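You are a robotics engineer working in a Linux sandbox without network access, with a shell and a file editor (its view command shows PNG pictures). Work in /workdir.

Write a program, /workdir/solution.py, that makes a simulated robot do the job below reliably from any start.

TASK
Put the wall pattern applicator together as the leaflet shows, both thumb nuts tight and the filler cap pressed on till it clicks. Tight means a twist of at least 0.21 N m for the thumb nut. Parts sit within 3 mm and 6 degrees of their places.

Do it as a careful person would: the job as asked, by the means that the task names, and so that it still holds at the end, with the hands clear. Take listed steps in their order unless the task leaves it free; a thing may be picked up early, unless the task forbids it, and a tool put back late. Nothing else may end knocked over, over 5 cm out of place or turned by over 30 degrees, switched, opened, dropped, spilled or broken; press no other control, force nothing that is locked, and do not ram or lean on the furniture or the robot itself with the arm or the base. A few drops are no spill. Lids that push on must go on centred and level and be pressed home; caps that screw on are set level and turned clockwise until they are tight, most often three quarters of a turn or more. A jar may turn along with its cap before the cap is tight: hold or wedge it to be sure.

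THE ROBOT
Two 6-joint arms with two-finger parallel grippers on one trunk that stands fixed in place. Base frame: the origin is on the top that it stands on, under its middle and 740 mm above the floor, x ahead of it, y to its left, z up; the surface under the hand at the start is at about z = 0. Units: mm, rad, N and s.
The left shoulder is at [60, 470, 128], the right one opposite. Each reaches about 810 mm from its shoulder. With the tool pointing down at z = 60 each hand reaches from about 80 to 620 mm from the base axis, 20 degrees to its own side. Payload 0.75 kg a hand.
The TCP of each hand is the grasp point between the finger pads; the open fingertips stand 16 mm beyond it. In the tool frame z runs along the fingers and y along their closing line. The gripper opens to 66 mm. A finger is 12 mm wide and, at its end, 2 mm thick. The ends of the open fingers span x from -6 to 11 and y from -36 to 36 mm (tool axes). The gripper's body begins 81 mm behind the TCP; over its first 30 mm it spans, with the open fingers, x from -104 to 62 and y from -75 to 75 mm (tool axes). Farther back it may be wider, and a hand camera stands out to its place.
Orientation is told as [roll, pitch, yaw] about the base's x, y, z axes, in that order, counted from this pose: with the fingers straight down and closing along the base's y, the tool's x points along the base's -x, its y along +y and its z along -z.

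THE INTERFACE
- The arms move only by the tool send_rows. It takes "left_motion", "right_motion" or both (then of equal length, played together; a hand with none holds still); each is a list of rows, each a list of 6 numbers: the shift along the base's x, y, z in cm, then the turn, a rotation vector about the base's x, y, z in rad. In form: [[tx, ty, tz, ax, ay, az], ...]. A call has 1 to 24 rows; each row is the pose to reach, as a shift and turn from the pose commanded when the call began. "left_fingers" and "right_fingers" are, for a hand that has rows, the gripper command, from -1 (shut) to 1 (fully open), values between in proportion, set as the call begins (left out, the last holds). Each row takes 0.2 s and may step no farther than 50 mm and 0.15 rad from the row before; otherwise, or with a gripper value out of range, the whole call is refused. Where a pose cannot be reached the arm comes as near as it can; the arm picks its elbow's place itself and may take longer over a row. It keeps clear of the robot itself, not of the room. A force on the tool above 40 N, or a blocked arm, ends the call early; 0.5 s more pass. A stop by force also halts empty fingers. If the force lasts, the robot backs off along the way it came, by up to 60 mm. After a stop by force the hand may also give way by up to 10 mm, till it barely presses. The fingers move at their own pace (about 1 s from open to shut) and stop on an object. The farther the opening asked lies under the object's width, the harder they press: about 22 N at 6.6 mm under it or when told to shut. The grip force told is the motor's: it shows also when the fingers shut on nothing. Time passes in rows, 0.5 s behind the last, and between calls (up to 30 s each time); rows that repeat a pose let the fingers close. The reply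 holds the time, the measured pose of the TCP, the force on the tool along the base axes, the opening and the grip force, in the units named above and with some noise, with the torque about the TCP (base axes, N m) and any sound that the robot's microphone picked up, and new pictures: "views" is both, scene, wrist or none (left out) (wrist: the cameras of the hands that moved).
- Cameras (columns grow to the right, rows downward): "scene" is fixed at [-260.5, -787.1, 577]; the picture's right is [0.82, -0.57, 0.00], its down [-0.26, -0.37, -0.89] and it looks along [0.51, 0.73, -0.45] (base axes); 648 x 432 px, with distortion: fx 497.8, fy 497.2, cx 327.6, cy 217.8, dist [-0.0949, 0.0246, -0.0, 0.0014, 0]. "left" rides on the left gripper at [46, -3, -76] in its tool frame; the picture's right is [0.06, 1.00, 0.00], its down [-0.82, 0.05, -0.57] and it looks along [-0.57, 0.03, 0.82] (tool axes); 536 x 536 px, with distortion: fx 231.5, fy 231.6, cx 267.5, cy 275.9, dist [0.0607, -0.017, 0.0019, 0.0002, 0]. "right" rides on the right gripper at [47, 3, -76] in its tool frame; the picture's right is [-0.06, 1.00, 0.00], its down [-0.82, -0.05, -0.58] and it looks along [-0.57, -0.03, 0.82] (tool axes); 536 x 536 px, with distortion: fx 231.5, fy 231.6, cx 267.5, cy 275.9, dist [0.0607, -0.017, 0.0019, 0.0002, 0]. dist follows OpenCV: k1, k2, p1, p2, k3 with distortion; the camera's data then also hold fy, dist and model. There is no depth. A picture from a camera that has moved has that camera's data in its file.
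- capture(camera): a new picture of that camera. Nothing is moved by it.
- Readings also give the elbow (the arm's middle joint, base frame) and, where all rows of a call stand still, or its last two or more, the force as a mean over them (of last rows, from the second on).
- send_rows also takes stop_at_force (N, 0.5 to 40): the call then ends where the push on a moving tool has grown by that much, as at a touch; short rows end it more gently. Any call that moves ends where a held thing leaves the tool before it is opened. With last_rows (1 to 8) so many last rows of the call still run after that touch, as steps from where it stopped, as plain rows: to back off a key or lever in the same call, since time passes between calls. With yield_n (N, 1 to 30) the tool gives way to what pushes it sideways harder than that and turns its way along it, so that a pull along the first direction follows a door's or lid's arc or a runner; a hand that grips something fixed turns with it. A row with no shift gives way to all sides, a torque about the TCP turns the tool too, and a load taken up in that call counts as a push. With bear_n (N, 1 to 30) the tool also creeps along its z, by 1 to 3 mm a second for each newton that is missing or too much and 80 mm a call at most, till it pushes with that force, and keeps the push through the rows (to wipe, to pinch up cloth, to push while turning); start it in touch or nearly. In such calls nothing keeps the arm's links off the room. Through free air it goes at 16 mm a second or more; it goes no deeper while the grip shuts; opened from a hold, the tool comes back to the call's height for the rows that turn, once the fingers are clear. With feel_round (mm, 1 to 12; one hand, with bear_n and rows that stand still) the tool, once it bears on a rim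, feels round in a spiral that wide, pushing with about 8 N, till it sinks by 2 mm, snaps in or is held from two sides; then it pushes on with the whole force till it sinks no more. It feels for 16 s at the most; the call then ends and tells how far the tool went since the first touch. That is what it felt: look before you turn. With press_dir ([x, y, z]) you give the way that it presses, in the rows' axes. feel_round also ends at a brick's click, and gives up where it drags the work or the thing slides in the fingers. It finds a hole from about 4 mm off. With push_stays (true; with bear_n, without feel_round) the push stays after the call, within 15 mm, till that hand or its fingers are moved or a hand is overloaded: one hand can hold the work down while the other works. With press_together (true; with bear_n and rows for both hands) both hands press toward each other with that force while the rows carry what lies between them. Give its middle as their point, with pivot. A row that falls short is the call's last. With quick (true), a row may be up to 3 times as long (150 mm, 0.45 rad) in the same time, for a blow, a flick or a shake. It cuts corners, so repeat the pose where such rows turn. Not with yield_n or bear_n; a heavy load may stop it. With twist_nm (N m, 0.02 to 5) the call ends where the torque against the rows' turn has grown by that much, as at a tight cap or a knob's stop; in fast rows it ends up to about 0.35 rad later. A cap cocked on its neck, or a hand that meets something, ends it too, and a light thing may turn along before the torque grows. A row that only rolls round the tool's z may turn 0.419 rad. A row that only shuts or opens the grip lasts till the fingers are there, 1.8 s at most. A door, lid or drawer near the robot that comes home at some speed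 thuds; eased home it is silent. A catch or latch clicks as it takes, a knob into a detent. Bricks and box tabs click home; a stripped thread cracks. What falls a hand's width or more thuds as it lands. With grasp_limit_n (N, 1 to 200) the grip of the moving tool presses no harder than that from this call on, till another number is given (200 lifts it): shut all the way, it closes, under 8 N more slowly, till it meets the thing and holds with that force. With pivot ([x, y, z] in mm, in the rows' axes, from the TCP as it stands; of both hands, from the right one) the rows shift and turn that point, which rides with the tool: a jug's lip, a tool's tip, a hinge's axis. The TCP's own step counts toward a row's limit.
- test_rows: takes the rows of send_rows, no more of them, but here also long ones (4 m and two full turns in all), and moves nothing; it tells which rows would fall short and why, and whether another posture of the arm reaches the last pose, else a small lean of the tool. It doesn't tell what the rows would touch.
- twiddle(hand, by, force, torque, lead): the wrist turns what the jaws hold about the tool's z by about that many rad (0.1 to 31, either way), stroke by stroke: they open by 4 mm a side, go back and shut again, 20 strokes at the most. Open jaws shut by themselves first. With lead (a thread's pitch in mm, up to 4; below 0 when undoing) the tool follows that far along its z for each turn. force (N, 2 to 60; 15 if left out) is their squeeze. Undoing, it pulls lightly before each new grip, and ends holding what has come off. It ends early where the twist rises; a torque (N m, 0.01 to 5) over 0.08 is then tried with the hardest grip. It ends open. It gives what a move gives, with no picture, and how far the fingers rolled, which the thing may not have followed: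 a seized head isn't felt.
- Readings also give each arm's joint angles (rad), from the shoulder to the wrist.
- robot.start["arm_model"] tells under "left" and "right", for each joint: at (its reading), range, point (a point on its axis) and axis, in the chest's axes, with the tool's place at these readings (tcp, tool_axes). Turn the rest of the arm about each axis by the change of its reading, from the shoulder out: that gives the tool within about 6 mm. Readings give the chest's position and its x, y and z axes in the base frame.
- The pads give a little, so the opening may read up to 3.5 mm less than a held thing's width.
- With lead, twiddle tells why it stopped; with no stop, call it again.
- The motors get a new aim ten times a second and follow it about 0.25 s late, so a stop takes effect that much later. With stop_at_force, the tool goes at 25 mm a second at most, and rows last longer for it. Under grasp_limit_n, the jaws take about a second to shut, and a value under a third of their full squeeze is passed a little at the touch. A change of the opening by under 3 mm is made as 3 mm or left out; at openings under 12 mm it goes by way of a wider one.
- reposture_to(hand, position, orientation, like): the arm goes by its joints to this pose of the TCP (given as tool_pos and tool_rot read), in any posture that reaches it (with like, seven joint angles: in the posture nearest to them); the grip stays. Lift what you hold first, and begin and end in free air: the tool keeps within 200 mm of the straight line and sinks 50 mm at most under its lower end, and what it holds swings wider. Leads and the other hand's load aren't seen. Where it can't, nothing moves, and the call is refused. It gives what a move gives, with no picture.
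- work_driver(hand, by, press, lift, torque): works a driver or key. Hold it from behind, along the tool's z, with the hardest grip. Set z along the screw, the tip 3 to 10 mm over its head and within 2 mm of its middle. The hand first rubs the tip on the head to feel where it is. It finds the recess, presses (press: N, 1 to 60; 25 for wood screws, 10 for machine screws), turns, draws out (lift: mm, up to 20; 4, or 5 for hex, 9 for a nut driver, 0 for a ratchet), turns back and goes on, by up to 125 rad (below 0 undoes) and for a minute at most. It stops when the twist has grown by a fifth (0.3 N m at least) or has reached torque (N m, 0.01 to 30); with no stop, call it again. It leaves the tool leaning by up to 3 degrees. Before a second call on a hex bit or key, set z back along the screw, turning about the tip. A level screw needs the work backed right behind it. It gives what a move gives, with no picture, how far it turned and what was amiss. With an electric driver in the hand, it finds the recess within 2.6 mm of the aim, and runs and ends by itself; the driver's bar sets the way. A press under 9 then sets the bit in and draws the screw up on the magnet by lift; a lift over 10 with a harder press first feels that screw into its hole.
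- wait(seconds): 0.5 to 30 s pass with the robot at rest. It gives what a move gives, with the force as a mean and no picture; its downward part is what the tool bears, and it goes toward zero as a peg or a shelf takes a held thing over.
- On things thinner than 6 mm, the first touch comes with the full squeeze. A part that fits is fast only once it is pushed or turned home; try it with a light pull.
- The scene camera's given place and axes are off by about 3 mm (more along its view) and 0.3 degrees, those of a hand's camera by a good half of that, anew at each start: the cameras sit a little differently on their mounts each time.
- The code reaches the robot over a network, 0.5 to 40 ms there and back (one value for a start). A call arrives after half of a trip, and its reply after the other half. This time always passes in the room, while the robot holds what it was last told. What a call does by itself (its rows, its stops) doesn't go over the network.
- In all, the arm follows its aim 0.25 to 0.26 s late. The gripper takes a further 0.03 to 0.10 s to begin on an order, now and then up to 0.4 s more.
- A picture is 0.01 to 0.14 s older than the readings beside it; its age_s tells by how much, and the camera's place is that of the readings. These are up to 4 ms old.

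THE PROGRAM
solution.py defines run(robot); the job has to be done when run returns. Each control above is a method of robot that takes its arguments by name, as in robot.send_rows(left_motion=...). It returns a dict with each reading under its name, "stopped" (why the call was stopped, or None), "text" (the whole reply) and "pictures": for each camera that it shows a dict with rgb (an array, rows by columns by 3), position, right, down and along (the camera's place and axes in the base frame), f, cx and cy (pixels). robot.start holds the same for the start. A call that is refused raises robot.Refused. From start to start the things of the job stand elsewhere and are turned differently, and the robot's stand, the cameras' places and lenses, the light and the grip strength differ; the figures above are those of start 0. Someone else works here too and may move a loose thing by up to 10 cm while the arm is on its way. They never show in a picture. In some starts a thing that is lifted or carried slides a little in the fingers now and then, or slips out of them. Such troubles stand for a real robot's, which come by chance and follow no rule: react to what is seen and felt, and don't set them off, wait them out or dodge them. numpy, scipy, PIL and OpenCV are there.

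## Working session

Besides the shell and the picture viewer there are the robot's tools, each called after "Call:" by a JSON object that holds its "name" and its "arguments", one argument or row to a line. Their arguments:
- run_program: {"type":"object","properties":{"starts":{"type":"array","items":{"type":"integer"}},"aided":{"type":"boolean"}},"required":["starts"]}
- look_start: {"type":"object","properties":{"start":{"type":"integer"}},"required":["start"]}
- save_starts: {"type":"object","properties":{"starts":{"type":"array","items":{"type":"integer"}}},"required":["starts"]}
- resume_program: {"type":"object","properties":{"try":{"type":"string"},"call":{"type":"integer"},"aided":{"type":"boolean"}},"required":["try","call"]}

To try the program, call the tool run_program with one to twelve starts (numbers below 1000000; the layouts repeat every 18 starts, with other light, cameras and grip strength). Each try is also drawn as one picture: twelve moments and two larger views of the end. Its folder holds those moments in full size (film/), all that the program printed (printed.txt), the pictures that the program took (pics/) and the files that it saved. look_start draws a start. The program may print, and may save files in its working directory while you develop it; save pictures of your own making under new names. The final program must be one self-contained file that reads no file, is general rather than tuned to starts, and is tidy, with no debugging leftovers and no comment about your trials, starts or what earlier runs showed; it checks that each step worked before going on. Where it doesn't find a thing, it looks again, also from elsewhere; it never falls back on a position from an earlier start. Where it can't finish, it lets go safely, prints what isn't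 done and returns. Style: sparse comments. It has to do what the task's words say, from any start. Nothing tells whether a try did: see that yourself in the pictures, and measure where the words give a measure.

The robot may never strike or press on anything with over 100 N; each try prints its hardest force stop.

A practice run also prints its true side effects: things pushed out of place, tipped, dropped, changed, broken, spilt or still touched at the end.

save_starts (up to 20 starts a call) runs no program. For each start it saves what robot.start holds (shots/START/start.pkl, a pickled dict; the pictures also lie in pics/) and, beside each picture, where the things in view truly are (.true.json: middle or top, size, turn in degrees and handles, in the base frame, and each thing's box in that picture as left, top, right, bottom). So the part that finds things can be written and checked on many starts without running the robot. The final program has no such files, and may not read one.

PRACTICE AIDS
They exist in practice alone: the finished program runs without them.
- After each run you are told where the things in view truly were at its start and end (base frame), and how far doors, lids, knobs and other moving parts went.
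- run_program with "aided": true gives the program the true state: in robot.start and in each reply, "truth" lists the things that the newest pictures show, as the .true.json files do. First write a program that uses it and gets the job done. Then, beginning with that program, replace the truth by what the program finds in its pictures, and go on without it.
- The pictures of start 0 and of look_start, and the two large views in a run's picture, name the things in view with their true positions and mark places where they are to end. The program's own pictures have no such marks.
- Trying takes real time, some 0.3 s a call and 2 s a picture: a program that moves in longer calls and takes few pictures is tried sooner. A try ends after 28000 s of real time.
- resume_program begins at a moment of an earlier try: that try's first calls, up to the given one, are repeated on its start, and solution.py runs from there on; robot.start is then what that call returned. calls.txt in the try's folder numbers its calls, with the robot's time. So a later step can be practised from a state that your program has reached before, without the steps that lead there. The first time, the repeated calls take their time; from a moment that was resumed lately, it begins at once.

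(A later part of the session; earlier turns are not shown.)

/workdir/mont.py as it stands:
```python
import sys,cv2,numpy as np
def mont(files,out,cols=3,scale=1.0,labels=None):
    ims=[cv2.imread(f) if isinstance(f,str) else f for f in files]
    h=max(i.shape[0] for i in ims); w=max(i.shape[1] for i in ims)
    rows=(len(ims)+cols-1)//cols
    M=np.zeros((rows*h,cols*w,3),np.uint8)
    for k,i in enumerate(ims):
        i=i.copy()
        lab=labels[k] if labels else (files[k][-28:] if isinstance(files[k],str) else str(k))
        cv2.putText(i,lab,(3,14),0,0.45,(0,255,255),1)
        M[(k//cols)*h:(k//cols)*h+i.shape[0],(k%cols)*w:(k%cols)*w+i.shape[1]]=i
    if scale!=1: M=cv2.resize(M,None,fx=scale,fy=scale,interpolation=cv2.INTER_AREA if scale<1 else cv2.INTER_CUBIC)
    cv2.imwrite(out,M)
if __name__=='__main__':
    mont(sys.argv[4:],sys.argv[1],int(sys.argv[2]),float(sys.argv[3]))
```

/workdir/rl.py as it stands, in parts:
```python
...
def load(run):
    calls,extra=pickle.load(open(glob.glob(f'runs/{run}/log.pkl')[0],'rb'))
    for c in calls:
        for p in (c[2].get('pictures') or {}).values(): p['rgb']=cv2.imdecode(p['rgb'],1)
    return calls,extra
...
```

```bash
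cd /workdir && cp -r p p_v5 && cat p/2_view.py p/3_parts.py
```

```text
# ---------------------------------------------------------------- shapes

def hull(corners):
    """A convex solid as rows (normal, offset); inside, every row is negative."""
    planes = ConvexHull(corners).equations
    return planes[np.unique(planes.round(4), axis=0, return_index=True)[1]]


def cuboid(low, high):
    return np.c_[np.r_[np.eye(3), -np.eye(3)], np.r_[-np.maximum(low, high), np.minimum(low, high)]]


def moved(solids, M):
    back = inv(M)
    return [solid @ back for solid in solids]


def hidden(solids, eye, points, grow):
    """Which points lie behind or inside the solids, grown by so many mm, seen from the eye."""
    mask = np.zeros(len(points), bool)
    rays = points - eye
    for solid in solids:
        slope = rays @ solid[:, :3].T + 1e-12
        t = (grow - solid[:, 3] - solid[:, :3] @ eye) / slope
        mask |= np.where(slope < 0, t, 0).max(1) < np.where(slope < 0, 1, t).min(1).clip(None, 1)
    return mask


def clearance(solids, points):
    return min(((points @ solid[:, :3].T + solid[:, 3]).max(1).min(initial=np.inf) for solid in solids), default=np.inf)


class Shape:
    """Edges to look for in pictures, with solids and surface points to keep clear of."""

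    def __init__(self, spacing):
        self.spacing = spacing
        self.points, self.tangents, self.cloud = (np.zeros((0, 3)) for _ in range(3))
        self.solids, self.bulks, self.barrels, self.fillets = [], [], [], []

    def edges(self, points, tangents):
        self.points = np.r_[self.points, points]
        self.tangents = np.r_[self.tangents, np.broadcast_to(tangents, points.shape)]

    def line(self, a, b, spacing=None):
        a, b = np.array(a, float), np.array(b, float)
        length = norm(b - a)
        n = max(1, round(length / (spacing or self.spacing)))
        end = min(0.25, 0.8 / length)
        self.edges(a + (end + (1 - 2 * end) * (np.arange(n)[:, None] + 0.5) / n) * (b - a), (b - a) / length)

    def outline(self, corners, spacing=None):
        for a, b in zip(corners, corners[1:] + corners[:1]):
            self.line(a, b, spacing)

    def rectangle(self, x0, x1, y0, y1, z, spacing=None):
        self.outline([(x0, y0, z), (x1, y0, z), (x1, y1, z), (x0, y1, z)], spacing)

    def circle(self, centre, radius, n, axis=2):
        a = np.arange(n) * 2 * math.pi / n
        plane = np.roll(np.eye(3), -axis - 1, 0)[:2]
        self.edges(centre + radius * np.c_[np.cos(a), np.sin(a)] @ plane, np.c_[-np.sin(a), np.cos(a)] @ plane)

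    def box(self, low, high, drawn=False, grain=5):
        self.solids.append(cuboid(low, high))
        self.bulks.append(np.array(list(itertools.product(*zip(low, high))), float))
        steps = [np.linspace(a, b, math.ceil(abs(b - a) / grain) + 1) for a, b in zip(low, high)]
        grid = np.stack(np.meshgrid(*steps), -1).reshape(-1, 3)
        self.cloud = np.r_[self.cloud, grid[((grid == low) | (grid == high)).any(1)]]
        if drawn:
            for z in low[2], high[2]:
                self.rectangle(low[0], high[0], low[1], high[1], z)
            for x, y in itertools.product((low[0], high[0]), (low[1], high[1])):
                self.line((x, y, low[2]), (x, y, high[2]), 2)

    def barrel(self, foot, radius, length, n=0, axis=2):
        axes, foot = np.roll(np.eye(3), -axis - 1, 0), np.array(foot, float)
        sides = 8 if radius < 5 else 20
        a = np.arange(sides) * 2 * math.pi / sides
        ring = np.c_[np.cos(a), np.sin(a)] @ axes[:2]
        normals = np.r_[ring, [axes[2], -axes[2]]]
        self.solids.append(np.c_[normals, -normals @ foot - np.r_[[radius * math.cos(a[1] / 2)] * sides, length, 0]])
        along = np.linspace(0, length, math.ceil(length / 5) + 1)[:, None, None] * axes[2]
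        self.bulks.append((foot + radius * ring + along[[0, -1]]).reshape(-1, 3))
        self.cloud = np.r_[self.cloud, (foot + radius * ring + along).reshape(-1, 3), [foot, foot + length * axes[2]]]
        if n:
            self.barrels.append((foot, axes[2], radius, length * np.linspace(0.15, 0.85, n)[:, None]))

    @cached_property
    def middle(self):
        return (self.cloud.min(0) + self.cloud.max(0)) / 2

    @cached_property
    def radius(self):
        return norm(self.cloud - self.middle, axis=1).max()

    def seen_from(self, eye):
        """Edge points and tangents that the shape itself does not hide."""
        points, tangents = [self.points], [self.tangents]
        for foot, axis, radius, heights in self.barrels:
            out = eye - foot - axis * ((eye - foot) @ axis)
            k = min(radius / norm(out), 1)
            out = out / norm(out)
            across = np.cross(axis, out) * math.sqrt(1 - k * k)
            for side in -1, 1:
                points.append(foot + radius * (k * out + side * across) + heights * axis)
                tangents.append(np.broadcast_to(axis, points[-1].shape))
        for radius, z, rounding in self.fillets:
            out = np.array([(math.cos(a), math.sin(a), 0) for a in np.arange(0, 360, 9) * DEG])
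            core = (radius - rounding) * out + (z - rounding) * Z
            slope = -((eye - core) * out).sum(1, keepdims=True) / (eye[2] - z + rounding + 1e-9)
            far = slope[:, 0] > 0
            points.append((core + rounding * (out + slope * Z) / np.hypot(1, slope))[far])
            tangents.append(np.cross(Z, out[far]))
        points, tangents = np.concatenate(points), np.concatenate(tangents)
        shown = ~hidden(self.solids, eye, points, -0.15)
        return points[shown], tangents[shown]


FINGER = np.array([(-1.4, 0, 16.6), (8.4, 0, 16.6), (8.4, 1.9, 16.6), (-1.4, 1.9, 16.6), (16.7, 20.3, -25),
                   (-16, 20.3, -25), (-27, 3, -55), (24, 3, -55), (24, 30, -60), (-27, 30, -60)])
FINGER_SOLID = hull(FINGER)
PADS, TIPS = 12 * Z, 16.6 * Z
PALM = [((-35, -75, -112), (25, 75, -75)), ((-105, -23, -128), (-35, 23, -80)),
        ((25, -12, -100), (53, 12, -52)), ((-40, -40, -235), (62, 40, -100))]
PALM_SOLIDS = [cuboid(*box) for box in PALM]
PALM_CORNERS = np.array([corner for box in PALM for corner in itertools.product(*zip(*box))], float)


def finger_solids(width):
    solid = FINGER_SOLID @ shift(y=-width / 2)
    return [solid, solid * [1, -1, 1, 1]]


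def finger_corners(width):
    corners = FINGER + width / 2 * Y
    return [corners, corners * [1, -1, 1]]


def finger_shape(width):
    shape = Shape(1.5)
    for s in -1, 1:
        y = s * width / 2
        shape.line((8.42, y + s * 1.88, 16.6), (16.65, y + s * 20.32, -25))
        shape.line((-1.4, y - s * 0.08, 16.6), (-23.56, y + s * 6.02, -45))
        shape.line((-1.4, y - s * 0.08, 16.6), (8.42, y - s * 0.08, 16.6), 1)
    return shape


# ---------------------------------------------------------------- pictures

HUES = {"red": (345, 26, 0.45), "orange": (11, 17, 0.35), "wood": (28, 16, 0.25), "yellow": (38.5, 22, 0.25),
        "green": (95, 70, 0.15), "blue": (205, 35, 0.45)}  # first hue, span, least saturation
TINTS = {name: k for k, name in enumerate(["bare", "pale", *HUES])}


def camera_pose(picture):
    u, _, v = np.linalg.svd(np.array([picture["right"], picture["down"], picture["along"]]).T)
    M = shift(*picture["position"])
    M[:3, :3] = u @ v
    return M


class View:
    """A picture from a wrist camera."""

    def __init__(self, arm, picture):
        self.arm, self.q, self.width = arm, arm.q.copy(), arm.width
        self.rgb = picture["rgb"]
        self.size = self.rgb.shape[0]
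        self.lens = np.array([[picture["f"], 0, picture["cx"]], [0, picture["fy"], picture["cy"]], [0, 0, 1]])
        self.dist = np.array(picture["dist"], float)
        self.update()

    def update(self):
        self.tool = self.arm.tool(self.q)
        self.pose = self.tool @ self.arm.mount
        self.eye, self.back = self.pose[:3, 3], inv(self.pose)

    def pixels(self, points):
        points = apply(self.back, points)
        k1, k2, p1, p2 = self.dist[:4]
        x, y = (np.clip(points[..., i] / np.maximum(points[..., 2], 1e-3), -1.6, 1.6) for i in (0, 1))
        r = x * x + y * y
        k = 1 + r * (k1 + k2 * r)
        u = x * k + 2 * p1 * x * y + p2 * (r + 2 * x * x)
        v = y * k + p1 * (r + 2 * y * y) + 2 * p2 * x * y
        return np.stack([u, v], -1) * self.lens.diagonal()[:2] + self.lens[:2, 2]

    def ground(self, pixels, z):
        """Where the pixels' rays meet the level z."""
        flat = cv2.undistortPoints(np.array(pixels, float).reshape(-1, 1, 2), self.lens, self.dist)[:, 0]
        rays = np.c_[flat, np.ones(len(flat))] @ self.pose[:3, :3].T
        return self.eye + rays * ((z - self.eye[2]) / np.minimum(rays[:, 2], -1e-3))[:, None]

    @property
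    @lru_cache(8)
    def image(self):
        return cv2.GaussianBlur(self.rgb.astype(np.float32), (0, 0), 0.6)

    @cached_property
    def free(self):
        """Pixels that the fingers leave free."""
        mask = np.ones((self.size, self.size), np.uint8)
        t = np.linspace(0, 1, 7)[:, None, None, None]
        for corners in finger_corners(self.width):
            chords = (t * corners[:, None] + (1 - t) * corners).reshape(-1, 3)
            cv2.fillConvexPoly(mask, cv2.convexHull(self.pixels(apply(self.tool, chords)).astype(np.int32)), 0)
        mask[[0, -1]] = mask[:, [0, -1]] = mask[int(0.8 * self.size):] = 0
        return cv2.erode(mask, np.ones((7, 7))) > 0

    def sample(self, layer, pixels):
        at = (pixels + 0.5).astype(int).clip(0, self.size - 1)
        return layer[at[..., 1], at[..., 0]]

    def shows(self, points):
        return self.sample(self.free, self.pixels(points))

    @property
    @lru_cache(12)
    def contrast(self):
        """How well an edge of each of eight directions fits at each pixel."""
        image = cv2.GaussianBlur(self.image, (0, 0), 0.8)
        gx, gy = cv2.Sobel(image, -1, 1, 0) / 8, cv2.Sobel(image, -1, 0, 1) / 8
        xx, xy, yy = (gx * gx).sum(2), (gx * gy).sum(2), (gy * gy).sum(2)
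        slopes = [np.sqrt(np.abs(xx * c * c + 2 * xy * c * s + yy * s * s))
                  for c, s in ((math.cos(a), math.sin(a)) for a in np.arange(8) * math.pi / 8)]
        total = np.sqrt(xx + yy) + 8
        return np.array([100 * (slopes[k] - slopes[k - 4]) / total * self.free for k in range(8)], np.int8)

    @cached_property
    def tints(self):
        """For each pixel, a bit for each of TINTS that it has."""
        top, bottom = self.image.max(2), self.image.min(2)
        bare = (top - bottom < 0.25 * top) & (top > 60) & (top < 230) & self.free
        table = np.median(self.image[bare if bare.sum() > 2000 else self.free], 0) + 1
        for spread in (161, 161), (61, 61):
            ratio = self.image / table
            top, bottom = ratio.max(2), ratio.min(2)
            bare = ((top - bottom < 0.12 * top) & (top > 0.7) & (top < 1.17) & self.free).astype(np.float32)[..., None]
            table = (cv2.blur(self.image * bare, spread) + 0.01 * table) / (cv2.blur(bare, spread)[..., None] + 0.01)
        hue, saturation, value = cv2.split(cv2.cvtColor((self.image / table).astype(np.float32), cv2.COLOR_RGB2HSV))
        grey = (saturation < 0.22) & (value > 0.55)
        pale = grey & (value + 2.5 * saturation * (abs(hue - 50) < 25) > 1.17)
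        hues = [(saturation > least) & (value > 0.3) & ((hue - low) % 360 < span) for low, span, least in HUES.values()]
        return np.packbits(np.dstack([grey & ~pale, pale, *hues]), axis=-1)

    def tints_at(self, pixels):
        return np.unpackbits(self.sample(self.tints, pixels), axis=-1)


# ---------------------------------------------------------------- fitting shapes to pictures

def trace(view, shape, M, blinds=None):
    """The shape's visible edge points with their pixels and the edges' normals there."""
    points, tangents = shape.seen_from(apply(inv(M), view.eye))
    world = apply(M, points)
    pixels = view.pixels(world)
    keep = (pixels > 4).all(1) & (pixels < view.size - 5).all(1)
    if blinds is not None:
        keep &= ~hidden(moved(finger_solids(view.width), view.tool), view.eye, world, 1.3)
        keep &= ~hidden(blinds, view.eye, world, 0.8)
    along = view.pixels(world[keep] + 0.1 * tangents[keep] @ M[:3, :3].T) - pixels[keep]
    along /= norm(along, axis=1, keepdims=True) + 1e-12
    return points[keep], pixels[keep], along[:, ::-1] * [-1, 1]


def match(view, pixels, normals, reach):
    """Offset along each normal to the likeliest edge within reach, and a weight for it."""
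    steps = np.arange(-reach - 1.5, reach + 1.6, 0.5)
    line = pixels[:, None] + normals[:, None] * steps[:, None]
    aside = (normals[:, ::-1] * [-1, 1])[:, None]
    profile = sum(cv2.remap(view.image, (line + k * aside).astype(np.float32), None, cv2.INTER_CUBIC,
                            borderMode=cv2.BORDER_REPLICATE) for k in (-1, 0, 1)) / 3
    slope = norm(profile[:, 2:] - profile[:, :-2], axis=2)
    before, here, after = slope[:, :-2], slope[:, 1:-1], slope[:, 2:]
    merit = ((here >= after) & (here > before)) * np.minimum(here, 25) * np.exp(-1.4 * (steps[2:-2] / reach) ** 2)
    best = np.arange(len(pixels)), merit.argmax(1)
    a, b, c = before[best], here[best], after[best]
    offset = steps[2:-2][best[1]] + 0.25 * (a - c) / np.minimum(a - 2 * b + c, -1e-6)
    return offset, ((merit[best] > 0) & (b > 4.5)) * np.minimum(b / 20, 1)


Fit = namedtuple("Fit", "pose score count information")


def fit(shape, M, views, doubt, reaches=(4, 3, 2, 1.5), blinds=(), axes=None):
    """Refines the pose M; doubt is how far off it may be along and about the given axes."""
    axes = placed(np.eye(4), M[:3, 3]) if axes is None else axes
    local = inv(axes) @ M
    prior = np.diag(1 / np.array(doubt, float) ** 2)
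    d, information, good, count = np.zeros(6), prior, 0, 0
    for reach in (*reaches, reaches[-1]):
        M = axes @ exp(d) @ local
        slopes, offsets, weights = [], [], []
        for view in views:
            points, pixels, normals = trace(view, shape, M, blinds)
            if len(points):
                world = apply(M, points)
                push = np.stack([((view.pixels(world + 0.01 * e) - pixels) * normals).sum(1) * 100
                                 for e in axes[:3, :3].T], 1)
                slopes.append(np.c_[push, np.cross(apply(exp(d) @ local, points) - d[:3], push)])
                for store, value in zip((offsets, weights), match(view, pixels, normals, reach)):
                    store.append(value)
        if not slopes:
            return Fit(M, 0, 0, prior)
        J, offset, weight = np.concatenate(slopes), np.concatenate(offsets), np.concatenate(weights)
        step = np.zeros(6)
        for scale in 0.6, 0.4, 0.25, 0.25:
            w = weight ** 2 / (1 + ((offset - J @ step) / (scale * reach)) ** 2)
            information = J.T @ (J * w[:, None]) + prior
            step = np.linalg.solve(information, J.T @ (w * offset) - prior @ d)
        d = d + step
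        good, count = ((np.abs(offset - J @ step) < 0.7) & (weight > 0)).sum(), len(offset)
    return Fit(axes @ exp(d) @ local, good / count, count, information)


def search(shape, guesses, views, reach, step, best=3, slack=0):
    """Slides each guess over the table and returns the poses whose edges fit best; views may differ by slack steps."""
    span = np.arange(-reach, reach + 0.01, step)
    moves = np.stack(np.meshgrid(span, span), -1).reshape(-1, 2)
    found = []
    for M in guesses:
        total, count = np.zeros(len(moves)), 10
        for view in views:
            points, pixels, normals = trace(view, shape, M)
            pick = np.flatnonzero(view.sample(view.free, pixels))
            pick = pick[::1 + len(pick) // 120]
            world, pixels = apply(M, points[pick]), pixels[pick]
            way = np.round(np.arctan2(normals[pick, 1], normals[pick, 0]) * 8 / math.pi).astype(int) % 8
            drift = np.stack([view.pixels(world + e) - pixels for e in (X, Y)], 1)
            at = (pixels[:, None] + moves @ drift + 0.5).astype(int).clip(0, view.size - 1)
            merit = view.contrast[way[:, None], at[..., 1], at[..., 0]].sum(0).astype(np.float32)
            near = cv2.dilate(merit.reshape(len(span), -1), np.ones((2 * slack + 1,) * 2)).ravel()
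            total += 0.8 * near + 0.2 * merit
            count += len(pick)
        found.append((total.max() / count, shift(*moves[total.argmax()]) @ M))
    return [M for _, M in sorted(found, key=lambda f: -f[0])[:best]]


def best_fit(shape, guesses, views, doubt, **options):
    return max((fit(shape, M, views, doubt, **options) for M in guesses),
               key=lambda f: f.score * f.count / (f.count + 10))


# ---------------------------------------------------------------- the kit

TOP = 56  # the frame's top above the table
RAIL = 107  # pockets and studs lie this far to each side
STUD, PIN, SLOT, NECK = -26, 26, 86, (120, -50)


def frame_shape():
    shape = Shape(4)
    for s in -1, 1:
        shape.box((-88, s * 96, 0), (140, s * 118, TOP))
        shape.line((-88, s * 118, TOP), (140, s * 118, TOP))
        shape.line((-88, s * 96, TOP), (83, s * 96, TOP))
        shape.line((-88, s * 96, TOP), (-88, s * 118, TOP))
        for x in -88, 140:
            shape.line((x, s * 118, 28), (x, s * 118, TOP))
        for x in -52, 0, 52:
            shape.rectangle(x - 10.4, x + 10.4, s * RAIL - 7.4, s * RAIL + 7.4, TOP, 2)
        for x in SLOT - 2, SLOT + 2:
            shape.line((x, s * 96, TOP), (x, s * RAIL, TOP), 2)
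        shape.line((SLOT - 2, s * RAIL, TOP), (SLOT + 2, s * RAIL, TOP), 2)
        shape.barrel((STUD, s * RAIL, TOP), 3, 34)
        shape.barrel((PIN, s * RAIL, TOP), 3, 28)
    shape.box((96, -96, 0), (140, 96, TOP))
    shape.line((96, -96, TOP), (96, 96, TOP))
    shape.line((140, -118, TOP), (140, 118, TOP))
    shape.box((-88, -96, 0), (-83, 96, 42))
    for x in -88, -83:
        shape.line((x, -96, 42), (x, 96, 42))
    shape.barrel((*NECK, TOP), 10, 8, 3)
    for radius in 10, 6.5:
        shape.circle((*NECK, TOP + 8), radius, 24)
    shape.barrel((140, 0, 40), 15, 94, axis=0)
    return shape


def block_shape():
    shape = Shape(1.6)
    half = [(10, 0), (10, 26), (7.3, 26), (4.3, 22), (4.3, 12.5)]
    profile = half + [(-x, z) for x, z in half[::-1]]
    for y in -7, 7:
        shape.outline([(x, y, z) for x, z in profile])
    for x, z in profile:
        if z != 22:
            shape.line((x, -7, z), (x, 7, z))
    shape.box((-10, -7, 0), (10, 7, 12.5))
    for s in -1, 1:
        shape.box((s * 10, -7, 0), (s * 4.3, 7, 22))
        shape.box((s * 10, -7, 0), (s * 7.3, 7, 26))
    return shape


def roller_shape(radius, end):
    shape = Shape(4)
    shape.barrel((0, 4 - end, 0), radius, 2 * end - 8, 20, axis=1)
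    shape.barrel((0, -end, 0), 24.8, 2 * end, axis=1)
    for s in -1, 1:
        shape.circle((0, s * end, 0), 24.8, 40, axis=1)
        shape.barrel((0, s * 83 - 8, 0), 9.9, 16, 8, axis=1)
        shape.circle((0, s * 75, 0), 9.9, 16, axis=1)
        shape.circle((0, s * 95, 0), 6.2, 12, axis=1)
        shape.barrel((0, s * 105.5 - 10.5, 0), 3.8, 21, 4, axis=1)
    return shape


def wiper_shape():
    shape = Shape(5)
    shape.box((-1.5, -106, 0), (1.5, 106, 33), drawn=True)
    shape.box((-6, -69, 33), (6, 69, 45), drawn=True)
    return shape


def stand_shape(full):
    shape = Shape(4)
    shape.box((-118, -14, 0), (118, 14, 20), drawn=True)
    if full:
        shape.box((-106, -1.5, 5.5), (106, 1.5, 38.5), drawn=True)
        shape.box((-69, -6, 38.5), (69, 6, 50.5), drawn=True)
    return shape


def bar_shape():
    shape = Shape(3)
    shape.box((-68, -10, 0), (68, 10, 10), drawn=True)
    for x, z in itertools.product((STUD, PIN), (0, 10)):
        shape.circle((x, 0, z), 3.5, 16)
    return shape


def nut_shape():
    shape = Shape(2)
    shape.barrel((0, 0, 6), 14.1, 10, 4)
    shape.barrel((0, 0, 0), 7, 6, 2)
    for z, radius, n in (6, 14.1, 30), (16, 14.1, 30), (16, 3, 14), (0, 3, 14), (0, 7, 20), (6, 7, 20):
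        shape.circle((0, 0, z), radius, n)
    return shape


def cap_shape():
    shape = Shape(2)
    shape.barrel((0, 0, 0), 14.1, 14, 4)
    shape.barrel((0, 0, 0), 12.2, 16)
    shape.fillets.append((14.05, 16, 1.8))
    for radius in 10.3, 14.05:
        shape.circle((0, 0, 0), radius, 40)
    return shape


FRAME = frame_shape()
```

```bash
cd /workdir && cat px.py w1.py pm.py && cat p/1_arm.py
```

```text
"""Views from the pictures of a try without a log: job,P=opened('040',2001); P.view(job,n,width)"""
from rp import *
import json,sys
class Pics:
    Refused=KeyError
    def __init__(s,run,start):
        s.dir=f'runs/{run}_start{start}/pics';s.start=pickle.load(open(f'shots/{start}/start.pkl','rb'));s.r=dict(s.start)
        s.all=sorted((int(f.split('/')[-1].split('_')[0]),f.split('_')[-1][:-4]) for f in glob.glob(s.dir+'/*.png') if '/000_' not in f);s.k=0
        s.nominal={a.side:a.mount for a in (Arm(s,side) for side in SIDE)};s.calls=[('start',{},s.r)]
    def pic(s,n,image=True):
        side=dict(s.all)[n];p=json.load(open(f'{s.dir}/{n:03d}_{side}.json'))
        if image: p['rgb']=cv2.imread(f'{s.dir}/{n:03d}_{side}.png')[:,:,::-1].copy()
        return side,p
    def reading(s,n,width=66):
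        side,p=s.pic(n,False);M=camera_pose(p)@inv(s.nominal[side]);r=s.r=dict(s.r);q=inverse(side,M)
        r[side+'_tool_pos']=M[:3,3];r[side+'_tool_rot']=Rotation.from_matrix((M@DOWN)[:3,:3]).as_euler('xyz');r[side+'_joint angles']=np.insert(q,2,0);r[side+'_gripper_width']=width;r['text']=''
        return r
    def capture(s,camera):
        side,p=s.pic(s.all[s.k][0]);assert side==camera;s.k+=1;return dict(pictures={side:p})
    def view(s,job,n,width):
        side,p=s.pic(n);a=job.arms[side=='right'];a.read(s.reading(n,width));return View(a,p)
def opened(run,start):
    P=Pics(run,start);f=f'v/px_{run}_{start}.pkl'
    if not os.path.exists(f):
        job=Job(P);keep=Arm.swing,Arm.reposture
        Arm.swing=lambda a,q,**k:a.read(P.reading(P.all[P.k][0]));Arm.reposture=lambda a,q:None
        job.prepare();Arm.swing,Arm.reposture=keep;pickle.dump(snapshot(job),open(f,'wb'))
    return restore(P,pickle.load(open(f,'rb'))),P
ALL=[('036',n) for n in (1002,1003,1005,1006,1007,1008,1009,1011,1014)]+[('040',n) for n in range(2000,2010)]
def crop(v,c,r,sz,pts=(),gam=.6):
    sc=sz/(2*r);A=np.array([[sc,0,sz/2-c[0]*sc],[0,sc,sz/2-c[1]*sc]])
    im=cv2.warpAffine((255*(v.rgb[:,:,::-1]/255)**gam).astype('u1'),A,(sz,sz),flags=cv2.INTER_CUBIC)
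    for p,col in zip(pts,[(0,0,255),(255,0,255),(255,255,0)]*5):
        for q in p*sc+A[:,2]: cv2.circle(im,tuple(np.round(q*16).astype(int)),18,col,-1,cv2.LINE_AA,4)
    return im
if __name__=='__main__':
    run,start=ALL[int(sys.argv[1])];job,P=opened(run,start);print(start,job.frame[:2,3],[p.known for p in job.parts].count(True))
from px import *
W={}
for run,start in ALL:
    job,P=opened(run,start);out=[]
    for n,side in P.all[32:]:
        a=job.arms[side=='right'];a.read(P.reading(n));T=inv(job.frame)@a.tool();p=apply(T,PADS)
        if abs(p[0]-86)<6 and abs(p[1])<45 and p[2]<130 and abs(T[0,1])>.98: out.append((n,side[0],int(p[1]),int(p[2]),int(math.degrees(math.atan2(T[2,0],-T[2,2])))))
    print(start,out);W[run,start]=out
pickle.dump(W,open('v/w1.pkl','wb'))
"""python3 pm.py run start cols scale n..  -> v/a.png montage of the program's pictures"""
import sys,glob,subprocess
run,start,cols,scale,*ns=sys.argv[1:]
fs=[glob.glob(f'runs/{run}_start{start}/pics/{int(n):03d}_*.png')[0] for n in ns]
subprocess.run(['python3','mont.py','v/a.png',cols,scale,*fs])


# ---------------------------------------------------------------- one arm

HOP = [(9, 2), (16, 6), (16, 6), (11, 3), (7, 0), (3, 0), (1, 0), (0, 0), (0, 0), (0, 0)]


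def way_out(tool):
    """The most upward direction that runs along the pads; beside an arm's foot, back along the fingers."""
    if min(norm((tool[:3, 3] - shoulder(side))[:2]) for side in SIDE) < 148:
        return -tool[:3, 2]
    way = Z - tool[2, 1] * tool[:3, 1] - 0.01 * tool[:3, 2]
    return way / norm(way)


class Arm:
    """Moves one arm by its true, calibrated tool pose, making up for the joints' friction."""

    def __init__(self, robot, side):
        self.robot, self.side, self.clicked = robot, side, False
        self.read(robot.start)
        self.command = placed(DOWN, forward(side, self.q + sag(self.q))[:3, 3])
        self.checks = 2  # how many moves have borne out the commanded pose
        self.fix = np.zeros(15)  # joint offsets, base shift, flange error
        self.sightings = []
        self.mount = inv(self.reading) @ camera_pose(robot.start["pictures"][side])
        self.load = self.hold = None  # the part in the fingers and how it was taken
        self.held = self.origin = None  # its pose in the tool's axes and where it came from
        self.parked = False

    def read(self, reply):
        side = self.side
        M = shift(*reply[side + "_tool_pos"])
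        M[:3, :3] = Rotation.from_euler("xyz", reply[side + "_tool_rot"]).as_matrix()
        self.reading = M @ DOWN
        self.q = np.delete(reply[side + "_joint angles"], 2)
        finer = inverse(side, self.reading)
        if finer is not None and np.abs(finer - self.q).max() < 0.01:
            self.q = finer
        self.width = reply[side + "_gripper_width"]
        self.force = np.array(reply[side + "_contact_force"])
        self.stopped, self.text = reply["stopped"], reply["text"]
        if heard := re.search("heard:.*(snap|click|pop)", self.text):
            self.clicked = heard[1] != "pop"

    def tool(self, q=None, fix=None):
        q = self.q if q is None else q
        fix = self.fix if fix is None else fix
        return shift(*fix[6:9]) @ forward(self.side, q + fix[:6]) @ exp(fix[9:])

    def solve(self, M, slack=0.0):
        """Joint readings that put the tool at M, or None."""
        q = inverse(self.side, shift(*-self.fix[6:9]) @ M @ inv(exp(self.fix[9:])))
        if q is None:
            return None
        q -= self.fix[:6]
        return q if (q > LOW - slack).all() and (q < HIGH + slack).all() else None

    def reaches(self, M, slack=0.0):
        q = self.solve(M, slack)
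        return q is not None and sound(self.side, q)

    def aim(self):
        aim = inverse(self.side, self.command)
        return self.q + sag(self.q) if aim is None else aim

    def send(self, poses, opening=None, **options):
        start, self.command = self.command, poses[-1]
        options[self.side + "_motion"] = [[float(v) for v in (*(M - start)[:3, 3] / 10, *log(M @ inv(start))[3:])]
                                          for M in poses]
        if opening is not None:
            options[self.side + "_fingers"] = float(np.clip(opening / 33 - 1, -1, 1))
        try:
            self.read(self.robot.send_rows(**options))
        except self.robot.Refused as refusal:
            self.command = start
            raise Trouble(str(refusal)) from None
        short = self.stopped or "out of reach" in self.text
        if short or "feel_round" in options:
            self.rebase()
        if self.load:
            self.load.pose = self.load.last = self.tool() @ self.held
            if self.width < self.hold.width - 5 or "left the tool" in str(self.stopped):
                self.load.known, self.load = False, None
                raise Trouble("it slipped out of the fingers")
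        if short and "feel_round" not in options:
            raise Trouble(self.stopped or "the arm fell short")

    def rebase(self):
        """Takes note that the robot now holds the arm where it is."""
        self.command, self.checks = forward(self.side, self.q + sag(self.q)), 1

    def play(self, aims, **options):
        """Sends the joints' aims as rows, with more rows between those that lie too far apart."""
        last, poses = self.aim(), []
        for aim in aims:
            distance, angle = apart(poses[-1] if poses else self.command, forward(self.side, aim))
            n = 1 + int(max(distance / 46, angle / 0.138))
            poses += [forward(self.side, last + (aim - last) * (k + 1) / n) for k in range(n)]
            last = aim
        for k in range(0, len(poses), 24):
            self.send(poses[k:k + 24], **options)

    def relax(self, **options):
        self.play([self.q + sag(self.q)], **options)

    def follow(self, path, **options):
        """Runs through joint vectors, one a row, each joint's aim leading it by its friction."""
        start = mark = self.q
        way, aims = np.zeros(6), []
        lead = np.clip(self.aim() - start - sag(start), -friction(start), friction(start))
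        for q in path:
            moving = np.abs(q - mark) > 2e-4
            way = np.where(moving, np.sign(q - mark), way)
            mark = np.where(moving, q, mark)
            lead = np.where(moving, way * friction(q), lead)
            aims.append(q + sag(q) + lead)
        self.play(aims, **options)
        slid = (way * (self.q - start) > 3e-4) | (np.abs(np.array(path) - start).max(0) > 0.02)
        self.checks += slid.sum() / 6
        self.command = forward(self.side, aims[-1] + slid * (self.q - path[-1]) / min(max(self.checks, 1), 6))

    def paced(self, way, step):
        """Samples way(0..1) into rows of at most step mm that ease out at the end."""
        ts = np.linspace(0, 1, 13)
        poses = [self.tool(way(t)) for t in ts]
        gaps = [apart(a, b) for a, b in zip(poses, poses[1:])]
        run = np.r_[0, np.cumsum([max(d / step, a / 0.1) + 1e-9 for d, a in gaps])]
        ease = min(0.7, run[-1] / 2)
        marks = np.linspace(0, run[-1] - ease, math.ceil(run[-1] - ease) + 1)[1:]
        return [way(t) for t in np.interp([*marks, run[-1] - 0.3 * ease, run[-1], run[-1]], run, ts)]

    def straight(self, start, goal, step=30):
        twist = log(goal @ inv(start))[3:]
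        slack = np.max([np.full(6, 0.06), LOW - self.q, self.q - HIGH], 0) + 0.01

        def way(t):
            q = self.solve(placed(turn(t * twist) @ start, (1 - t) * start[:3, 3] + t * goal[:3, 3]), slack)
            if q is None:
                raise Trouble("out of reach")
            return q
        return self.paced(way, step)

    def line(self, goal, step=30, **options):
        self.follow(self.straight(self.tool(), goal, step), **options)

    def arc(self, start, goal):
        return self.paced(lambda t: start + t * (goal - start), 36)

    def swing(self, q, **options):
        self.follow(self.arc(self.q, q), **options)

    def reposture(self, q):
        """Goes to these very joints; rows could bend a straight elbow the wrong way."""
        M = forward(self.side, q)
        angles = Rotation.from_matrix((M @ DOWN)[:3, :3]).as_euler("xyz")
        with suppress(self.robot.Refused):
            self.read(self.robot.reposture_to(hand=self.side, position=M[:3, 3].tolist(), orientation=angles.tolist(),
                                              like=np.insert(q, 2, 0).tolist()))
            self.command = M
            if self.stopped:
                self.rebase()

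    def step(self, shifts, twist=(0, 0, 0), **options):
        """Rows as plain shifts of the commanded pose."""
        turned = placed(turn(twist) @ self.command, self.command[:3, 3])
        self.send([shift(*move) @ turned for move in shifts], **options)

    def slide(self, move, **options):
        n = min(20, 1 + int(norm(move) / 2.5))
        self.step([move * min(1, (k + 1) / n) for k in range(n + 2)], **options)

    def meets(self, way=Z):
        """Whether something pushes the tool that way by more than the joints' friction."""
        return self.force @ way > 18

    def lower(self, distance):
        """Goes down in short steps and stops at a resistance."""
        n = math.ceil(distance / 3.5)
        for _ in range(n):
            if not self.meets():
                self.slide(-distance / n * Z)

    def align(self, goal, at=(0, 0, 0), within=0.5, angle=0.02, tries=6):
        """Corrects the pose by hops that always end the same way, which leaves the joints' friction the same."""
        side = turn(heading(self, goal[:3, 3]) * Z)[:3, 1]
        for k in range(tries):
            tool = self.tool()
            twist = log(goal @ inv(tool))[3:]
            miss = apply(goal, at) - apply(tool, at)
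            if k and norm(miss * [1, 1, 0.3]) < within + 0.08 * k and (norm(twist) < angle or k > 3):
                break
            twist *= norm(twist) > 0.8 * angle and k in (1, 3)
            move = (0.7 if k > 1 else 1) * miss - np.cross(twist, tool[:3, :3] @ at) + 3 * (k == 0) * Z
            self.step([move + up * Z + aside * side for up, aside in HOP], twist)
            if self.meets():
                raise Trouble("something is in the way")
        return apply(self.tool(), at) - apply(goal, at)

    def withdraw(self, distance, way=None):
        tool = self.tool()
        goal = shift(*distance * (way_out(tool) if way is None else way)) @ tool
        self.line(tool @ shift(z=-distance) if self.solve(goal, 0.07) is None else goal, 12)

    def roll(self, angle, pace, **options):
        """Turns about the tool's axis, clockwise as seen from the wrist for a positive angle."""
        n = max(1, math.ceil(abs(angle) / pace))
        self.send([self.command @ turn(angle * (k + 1) / n * Z) for k in range(n)], **options)

    def tighten(self, torque):
        """Twists what the fingers hold clockwise; tells whether it took that torque. The fingers end open."""
        self.read(self.robot.twiddle(hand=self.side, by=1.2, force=60, torque=torque, lead=1.0))
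        self.rebase()
        return "rose to the torque" in self.text

    def spring(self, at, force):
        """The change of the joints' aims that makes this point of the tool push with that force."""
        point = apply(self.tool(), at)
        return np.array([(apply(self.tool(self.q + 1e-4 * e), at) - point) @ force * 10 for e in np.eye(6)]) / STIFFNESS

    def grip(self, opening, **options):
        self.send([self.command], opening, **options)

    def look(self):
        return View(self, self.robot.capture(camera=self.side)["pictures"][self.side])
```

```bash
cd /workdir && python3 -c "
import pickle
W=pickle.load(open('v/w1.pkl','rb'))
for k,v in W.items(): print(k,v)
" && python3 pm.py 040 2001 3 0.9 548 615 636 529 531 599 && cp v/a.png v/b.png && python3 pm.py 040 2004 3 0.9 490 492 506 520 522 524
```

```text
('036', 1002) [(494, 'r', 2, 110, -39), (508, 'r', 2, 112, -39)]
('036', 1003) [(578, 'l', 22, 107, 20), (594, 'l', 23, 112, 21)]
('036', 1005) [(514, 'r', 3, 107, -39), (528, 'r', 0, 110, -39)]
('036', 1006) [(484, 'l', -26, 104, 19), (500, 'l', -28, 111, 19)]
('036', 1007) [(439, 'r', 1, 102, -9), (457, 'r', 0, 112, -10)]
('036', 1008) [(527, 'r', 2, 101, -29), (543, 'r', 0, 113, -31)]
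('036', 1009) [(493, 'l', 20, 107, -10), (511, 'l', 20, 110, -10)]
('036', 1011) [(536, 'l', 21, 107, -9), (547, 'l', 21, 109, -10)]
('036', 1014) [(503, 'l', 24, 106, -9), (520, 'l', 20, 110, -10)]
('040', 2000) [(494, 'r', 1, 109, -20), (505, 'r', 3, 114, -21)]
('040', 2001) [(548, 'l', 22, 107, -10), (615, 'r', -29, 108, 20), (636, 'r', -33, 102, 19), (637, 'r', -33, 103, 19)]
('040', 2002) [(409, 'r', 2, 107, -30), (424, 'r', 2, 116, -30)]
('040', 2003) [(486, 'r', 2, 107, -29), (504, 'r', 3, 112, -30)]
('040', 2004) [(506, 'l', 23, 108, -9), (520, 'l', 22, 113, -13), (1149, 'r', 7, 116, -20)]
('040', 2005) [(431, 'l', -26, 107, 10), (447, 'l', -25, 110, 10)]
('040', 2006) [(564, 'l', 25, 106, -9), (577, 'l', 22, 108, -9)]
('040', 2007) [(449, 'l', 24, 108, 20), (467, 'l', 27, 109, 20)]
('040', 2008) [(492, 'r', 0, 108, -29), (511, 'r', 0, 118, -30)]
('040', 2009) [(521, 'r', 1, 108, -40), (535, 'r', 2, 112, -38)]
```

View /workdir/v/a.png

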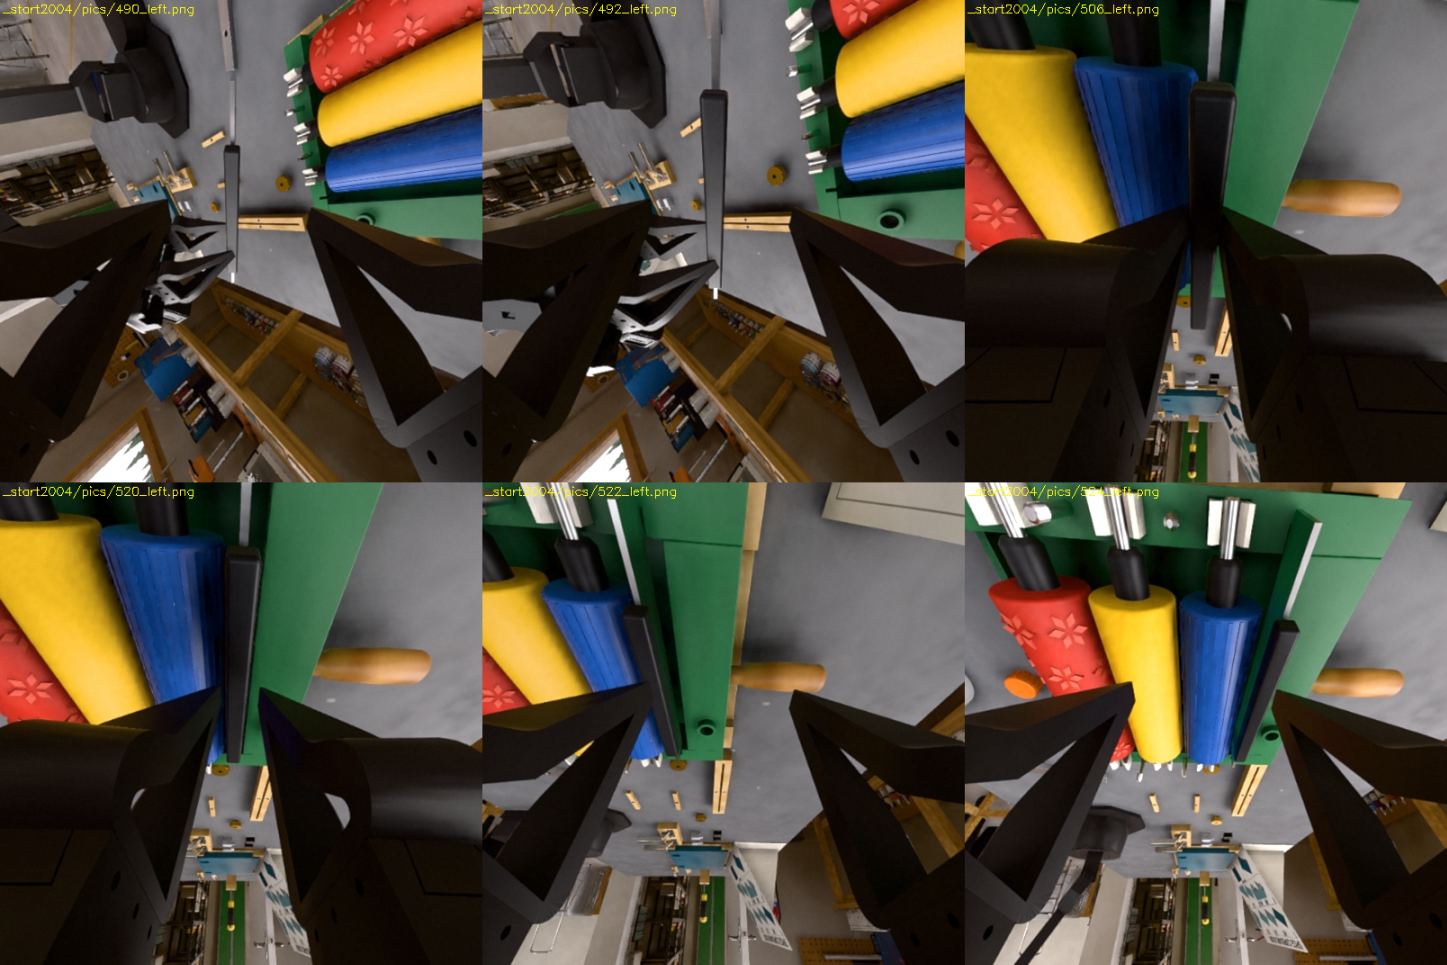

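```bash
cd /workdir && cat p/5_plan.py | head -120; cat p/8_run.py; cat rp.py
```

```text
# ---------------------------------------------------------------- parts and ways to hold them

Hold = namedtuple("Hold", "pose width cost")
Patch = namedtuple("Patch", "tint length width level")
HALVES = [np.eye(4), turn(math.pi * Z)]
ROUND = [turn(a * DEG * Z) for a in range(0, 360, 30)]
UPRIGHT = (-54, -47, *range(-40, 41, 10), 47, 54)
AROUND, DIAMETERS = [side + tilt for side in (-90, 0, 90, 180) for tilt in UPRIGHT], range(0, 180, 15)


def holds(centre, width, spins, reach, tilts=UPRIGHT, leans=(0,), ahead=2.0, cost=0.0):
    """Tool poses in a part's axes; the fingertips pass the centre by reach."""
    return [Hold(shift(*centre) @ turn(lean * DEG * Y) @ turn((spin + flip) * DEG * Z) @ DOWN @ turn(tilt * DEG * Y)
                 @ shift(-ahead, 0, reach - 16.6), width, cost)
            for lean in leans for spin in spins for flip in (0, 180) for tilt in tilts]


class Kind:
    """A sort of thing: how it looks from above, how it can lie, how it is held to go in and otherwise."""

    def __init__(self, name, shape, patch, turns=((0, 0, 0),), propped=(), lifts=(0,), twins=HALVES, grips=(),
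                 others=(), askew=0, entry=0, loose=1):
        self.name, self.shape, self.patch, self.lifts, self.twins = name, shape, patch, lifts, twins
        self.grips, self.holds = list(grips), [*grips, *others]
        self.entry, self.loose = entry, loose  # it enters its seat so far and is let go so far above it
        self.long = patch.length > patch.width
        extent = np.ptp(shape.cloud, axis=0)
        self.lengthwise = turn((extent[1] > 2 * extent[0]) * math.pi / 2 * Z)
        self.rests, self.propped = [self.settled(angles) for angles in turns], [self.settled(a) for a in propped]
        tips = [(0, 0, 0)] + [s * askew * DEG * axis for axis in (X, Y) for s in (-1, 1) if askew]
        self.landings = [(rest, self.grounded(turn(tip) @ rest))  # set down askew, it falls into its rest
                         for rest, angles in zip(self.rests, turns) if sum(angles) % 90 == 0 for tip in tips]

    def settled(self, angles):
        return self.grounded(turn(np.multiply(angles, DEG)) @ self.lengthwise)

    def grounded(self, M):
        """The pose with that orientation that touches the table at the origin."""
        return shift(*-apply(M, self.shape.middle)[:2], -apply(M, self.shape.cloud)[:, 2].min()) @ M

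    @cached_property
    def stances(self):
        """The poses to try at a patch of its tint."""
        poses, yaws = [], (-2, 0, 2, 178, 180, 182) if self.long else range(0, 360, 10)
        for rest, yaw in itertools.product(self.rests + self.propped, yaws):
            M = turn(yaw * DEG * Z) @ rest
            if all(apart(M @ twin, other)[1] > 0.01 for twin in self.twins for other in poses):
                poses.append(M)
        return poses


def roller(name, tint, radius, end):
    return Kind(name, roller_shape(radius, end), Patch(tint, 149, 48, 35), propped=[(0, 7, 0), (0, 14, 0)],
                lifts=(15, 0), entry=14, loose=2, grips=holds((0, 0, 0), 50, [90], 3, leans=(-27, -20, 0, 20, 27)))


BLOCK = Kind("bearing block", block_shape(), Patch("pale", 20, 20, 14),
             [(0, 0, 0), (90, 0, 0), (0, 90, 0), (180, 0, 0)], askew=20, entry=12, loose=3,
             grips=holds((0, 0, 13), 14, [0], 3),
             others=holds((0, 0, 10), 14, [0], 3, AROUND, cost=1) + holds((0, 0, 12), 20, [90], 2, AROUND, cost=1.5))
SPONGE, PATTERN, SCOOP = ROLLERS = [roller("sponge roller", "yellow", 25.15, 73.8),
                                    roller("pattern roller", "red", 25.15, 74.4),
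                                    roller("scoop roller", "blue", 25.6, 73.6)]
WIPER = Kind("wiper", wiper_shape(), Patch("pale", 212, 33, 5), [(0, 0, 0), (82, 0, 0), (180, 0, 0)], entry=15.5,
             grips=[hold for y in (0, -25, 25) for hold in holds((0, y, 39), 12, [90], 5, cost=abs(y) / 40)],
             others=[hold for y in (-35, 0, 35) for s in (-1, 1) for a, reach in ((0, 2.7), (20, 1.1), (35, 0))
                     for hold in holds((-1.5 * s, y, 22.5), 45.5, [90], reach, {a, -a}, [86 * s], 3.5, 1 + a / 20)])
BAR = Kind("keeper bar", bar_shape(), Patch("pale", 136, 20, 10), [(0, 0, 0), (90, 0, 0)], [(25, 0, 0)], (0, 8),
           askew=52, entry=20, grips=holds((0, 0, 7), 20, [0], 5) + holds((0, 0, 7), 20, [0], 2, cost=1.5),
           others=[hold._replace(pose=shift(z=5) @ turn(s * 90 * DEG * X) @ hold.pose)
                   for s in (-1, 1) for hold in holds((0, 0, 5), 10, [0], 3, cost=1)]
           + [hold for x in (-44, 44) for hold in holds((x, 0, 7), 20, [0], 5, (-30, 0, 30), cost=2)])
NUT = Kind("thumb nut", nut_shape(), Patch("yellow", 28, 28, 14), [(0, 0, 0), (40, 0, 0), (90, 0, 0), (180, 0, 0)],
           askew=20, twins=ROUND, entry=10, grips=holds((0, 0, 10), 28, DIAMETERS, 6, [0], ahead=0),
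           others=holds((0, 0, 10), 28, DIAMETERS, 5) + holds((0, 0, 9), 28, DIAMETERS, 2, AROUND, cost=1.5))
CAP = Kind("filler cap", cap_shape(), Patch("orange", 28, 28, 14), [(0, 0, 0), (90, 0, 0), (180, 0, 0)],
           askew=20, twins=ROUND, entry=8, loose=2, grips=holds((0, 0, 10), 28, DIAMETERS, 5),
           others=holds((0, 0, 8), 28, DIAMETERS, 2, AROUND, cost=1.5))
STAND, FULL_STAND = (Kind("wiper stand", stand_shape(full), Patch("wood", 236, 28, 14)) for full in (False, True))


class Part:
    def __init__(self, kind, pose=None):
        self.kind, self.shape, self.pose = kind, kind.shape, pose
        self.last = None  # where it was found at first, or last held
        self.known, self.seated, self.fast = pose is not None, False, False

    @property
    def middle(self):
        return apply(self.pose, self.shape.middle)

    def meets(self, other):
        points = apply(inv(other.pose) @ self.pose, np.r_[self.shape.cloud, [self.shape.middle]])
        return norm(self.middle - other.middle) < 14 or clearance(other.shape.solids, points) < -4.5

    def could_rest(self, work):
        """Whether the table or a piece of the work bears it and it is not sunk into anything."""
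        def depth(things, points):
            return -min(clearance(shape.solids, apply(inv(M), points)) for shape, M in things)

        cloud, (x, y, _) = apply(self.pose, self.shape.cloud), self.middle
        bottom = cloud[:, 2].min()
        underside = cloud if self.kind.long else np.array([(x, y, bottom)])
        borne = bottom < max(self.kind.lifts) + 9 or depth(work, underside - 9 * Z) > -1.5
        return borne and -30 < x < 750 and depth(ROBOT[:1] + work, cloud) < 8


def surroundings():
    """The leaflet that leans beyond the frame's handle, and the jig, in the frame's axes."""
    shape = Shape(1)
    for k in range(9):
        shape.box((215 + 22 * k, 22, 0), (237 + 22 * k, 458, 30 * k + 35), grain=20)
    shape.box((-101, -135, 0), (153, 135, 6), grain=8)
    for x, s in itertools.product((-101, 112), (-1, 1)):
        shape.box((x, s * 94, 0), (x + 41, s * 135, 22), grain=4)
    return shape




def run(robot):
    job, done = Job(robot), 0
    try:
        job.prepare()
        for kind, seat in STEPS:
            job.mount(kind, seat)
            done += 1
    except Trouble as trouble:
        print(f"Stopped: {trouble}. Not done:", ", ".join(kind.name for kind, _ in STEPS[done:]))
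    if job.frame is not None:
        with suppress(Trouble):
            job.empty_hands()
        for arm in job.arms:
            with suppress(Trouble):
                job.park(arm)
from rl import *
import src,time,os
exec(open('dev0.py').read(),src.__dict__)
from src import *
class Replay:
    """replays a log; motion calls are matched loosely: jump to the reading before the next capture"""
    Refused=KeyError
    def __init__(s,calls): s.calls=calls[:1];s.all=calls;s.start=calls[0][2];s.n=0
    def nextcap(s): return next((n for n in range(s.n+1,len(s.all)) if s.all[n][0]=='capture'),len(s.all))
    def send_rows(s,**kw):
        side='left' if 'left_motion' in kw else 'right';n=s.nextcap()
        return [c for c in s.all[:n] if c[0]!='capture'][-1][2]
    def capture(s,**kw):
        s.n=s.nextcap();s.calls=s.all[:s.n+1];assert s.all[s.n][1]==kw;return s.all[s.n][2]
def views_at(job,calls,ns):
    A={a.side:a for a in job.arms};V=[]
    for n in ns:
        a=A[calls[n][1]['camera']];a.read([c for c in calls[:n] if c[0]!='capture'][-1][2]);V.append(View(a,calls[n][2]['pictures'][a.side]))
    return V
def job_at(run,step):
    calls,(LOG,S)=load(run);r=Replay(calls);r.start=calls[S[step]['call']][2];return restore(r,S[step]),calls,LOG
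```

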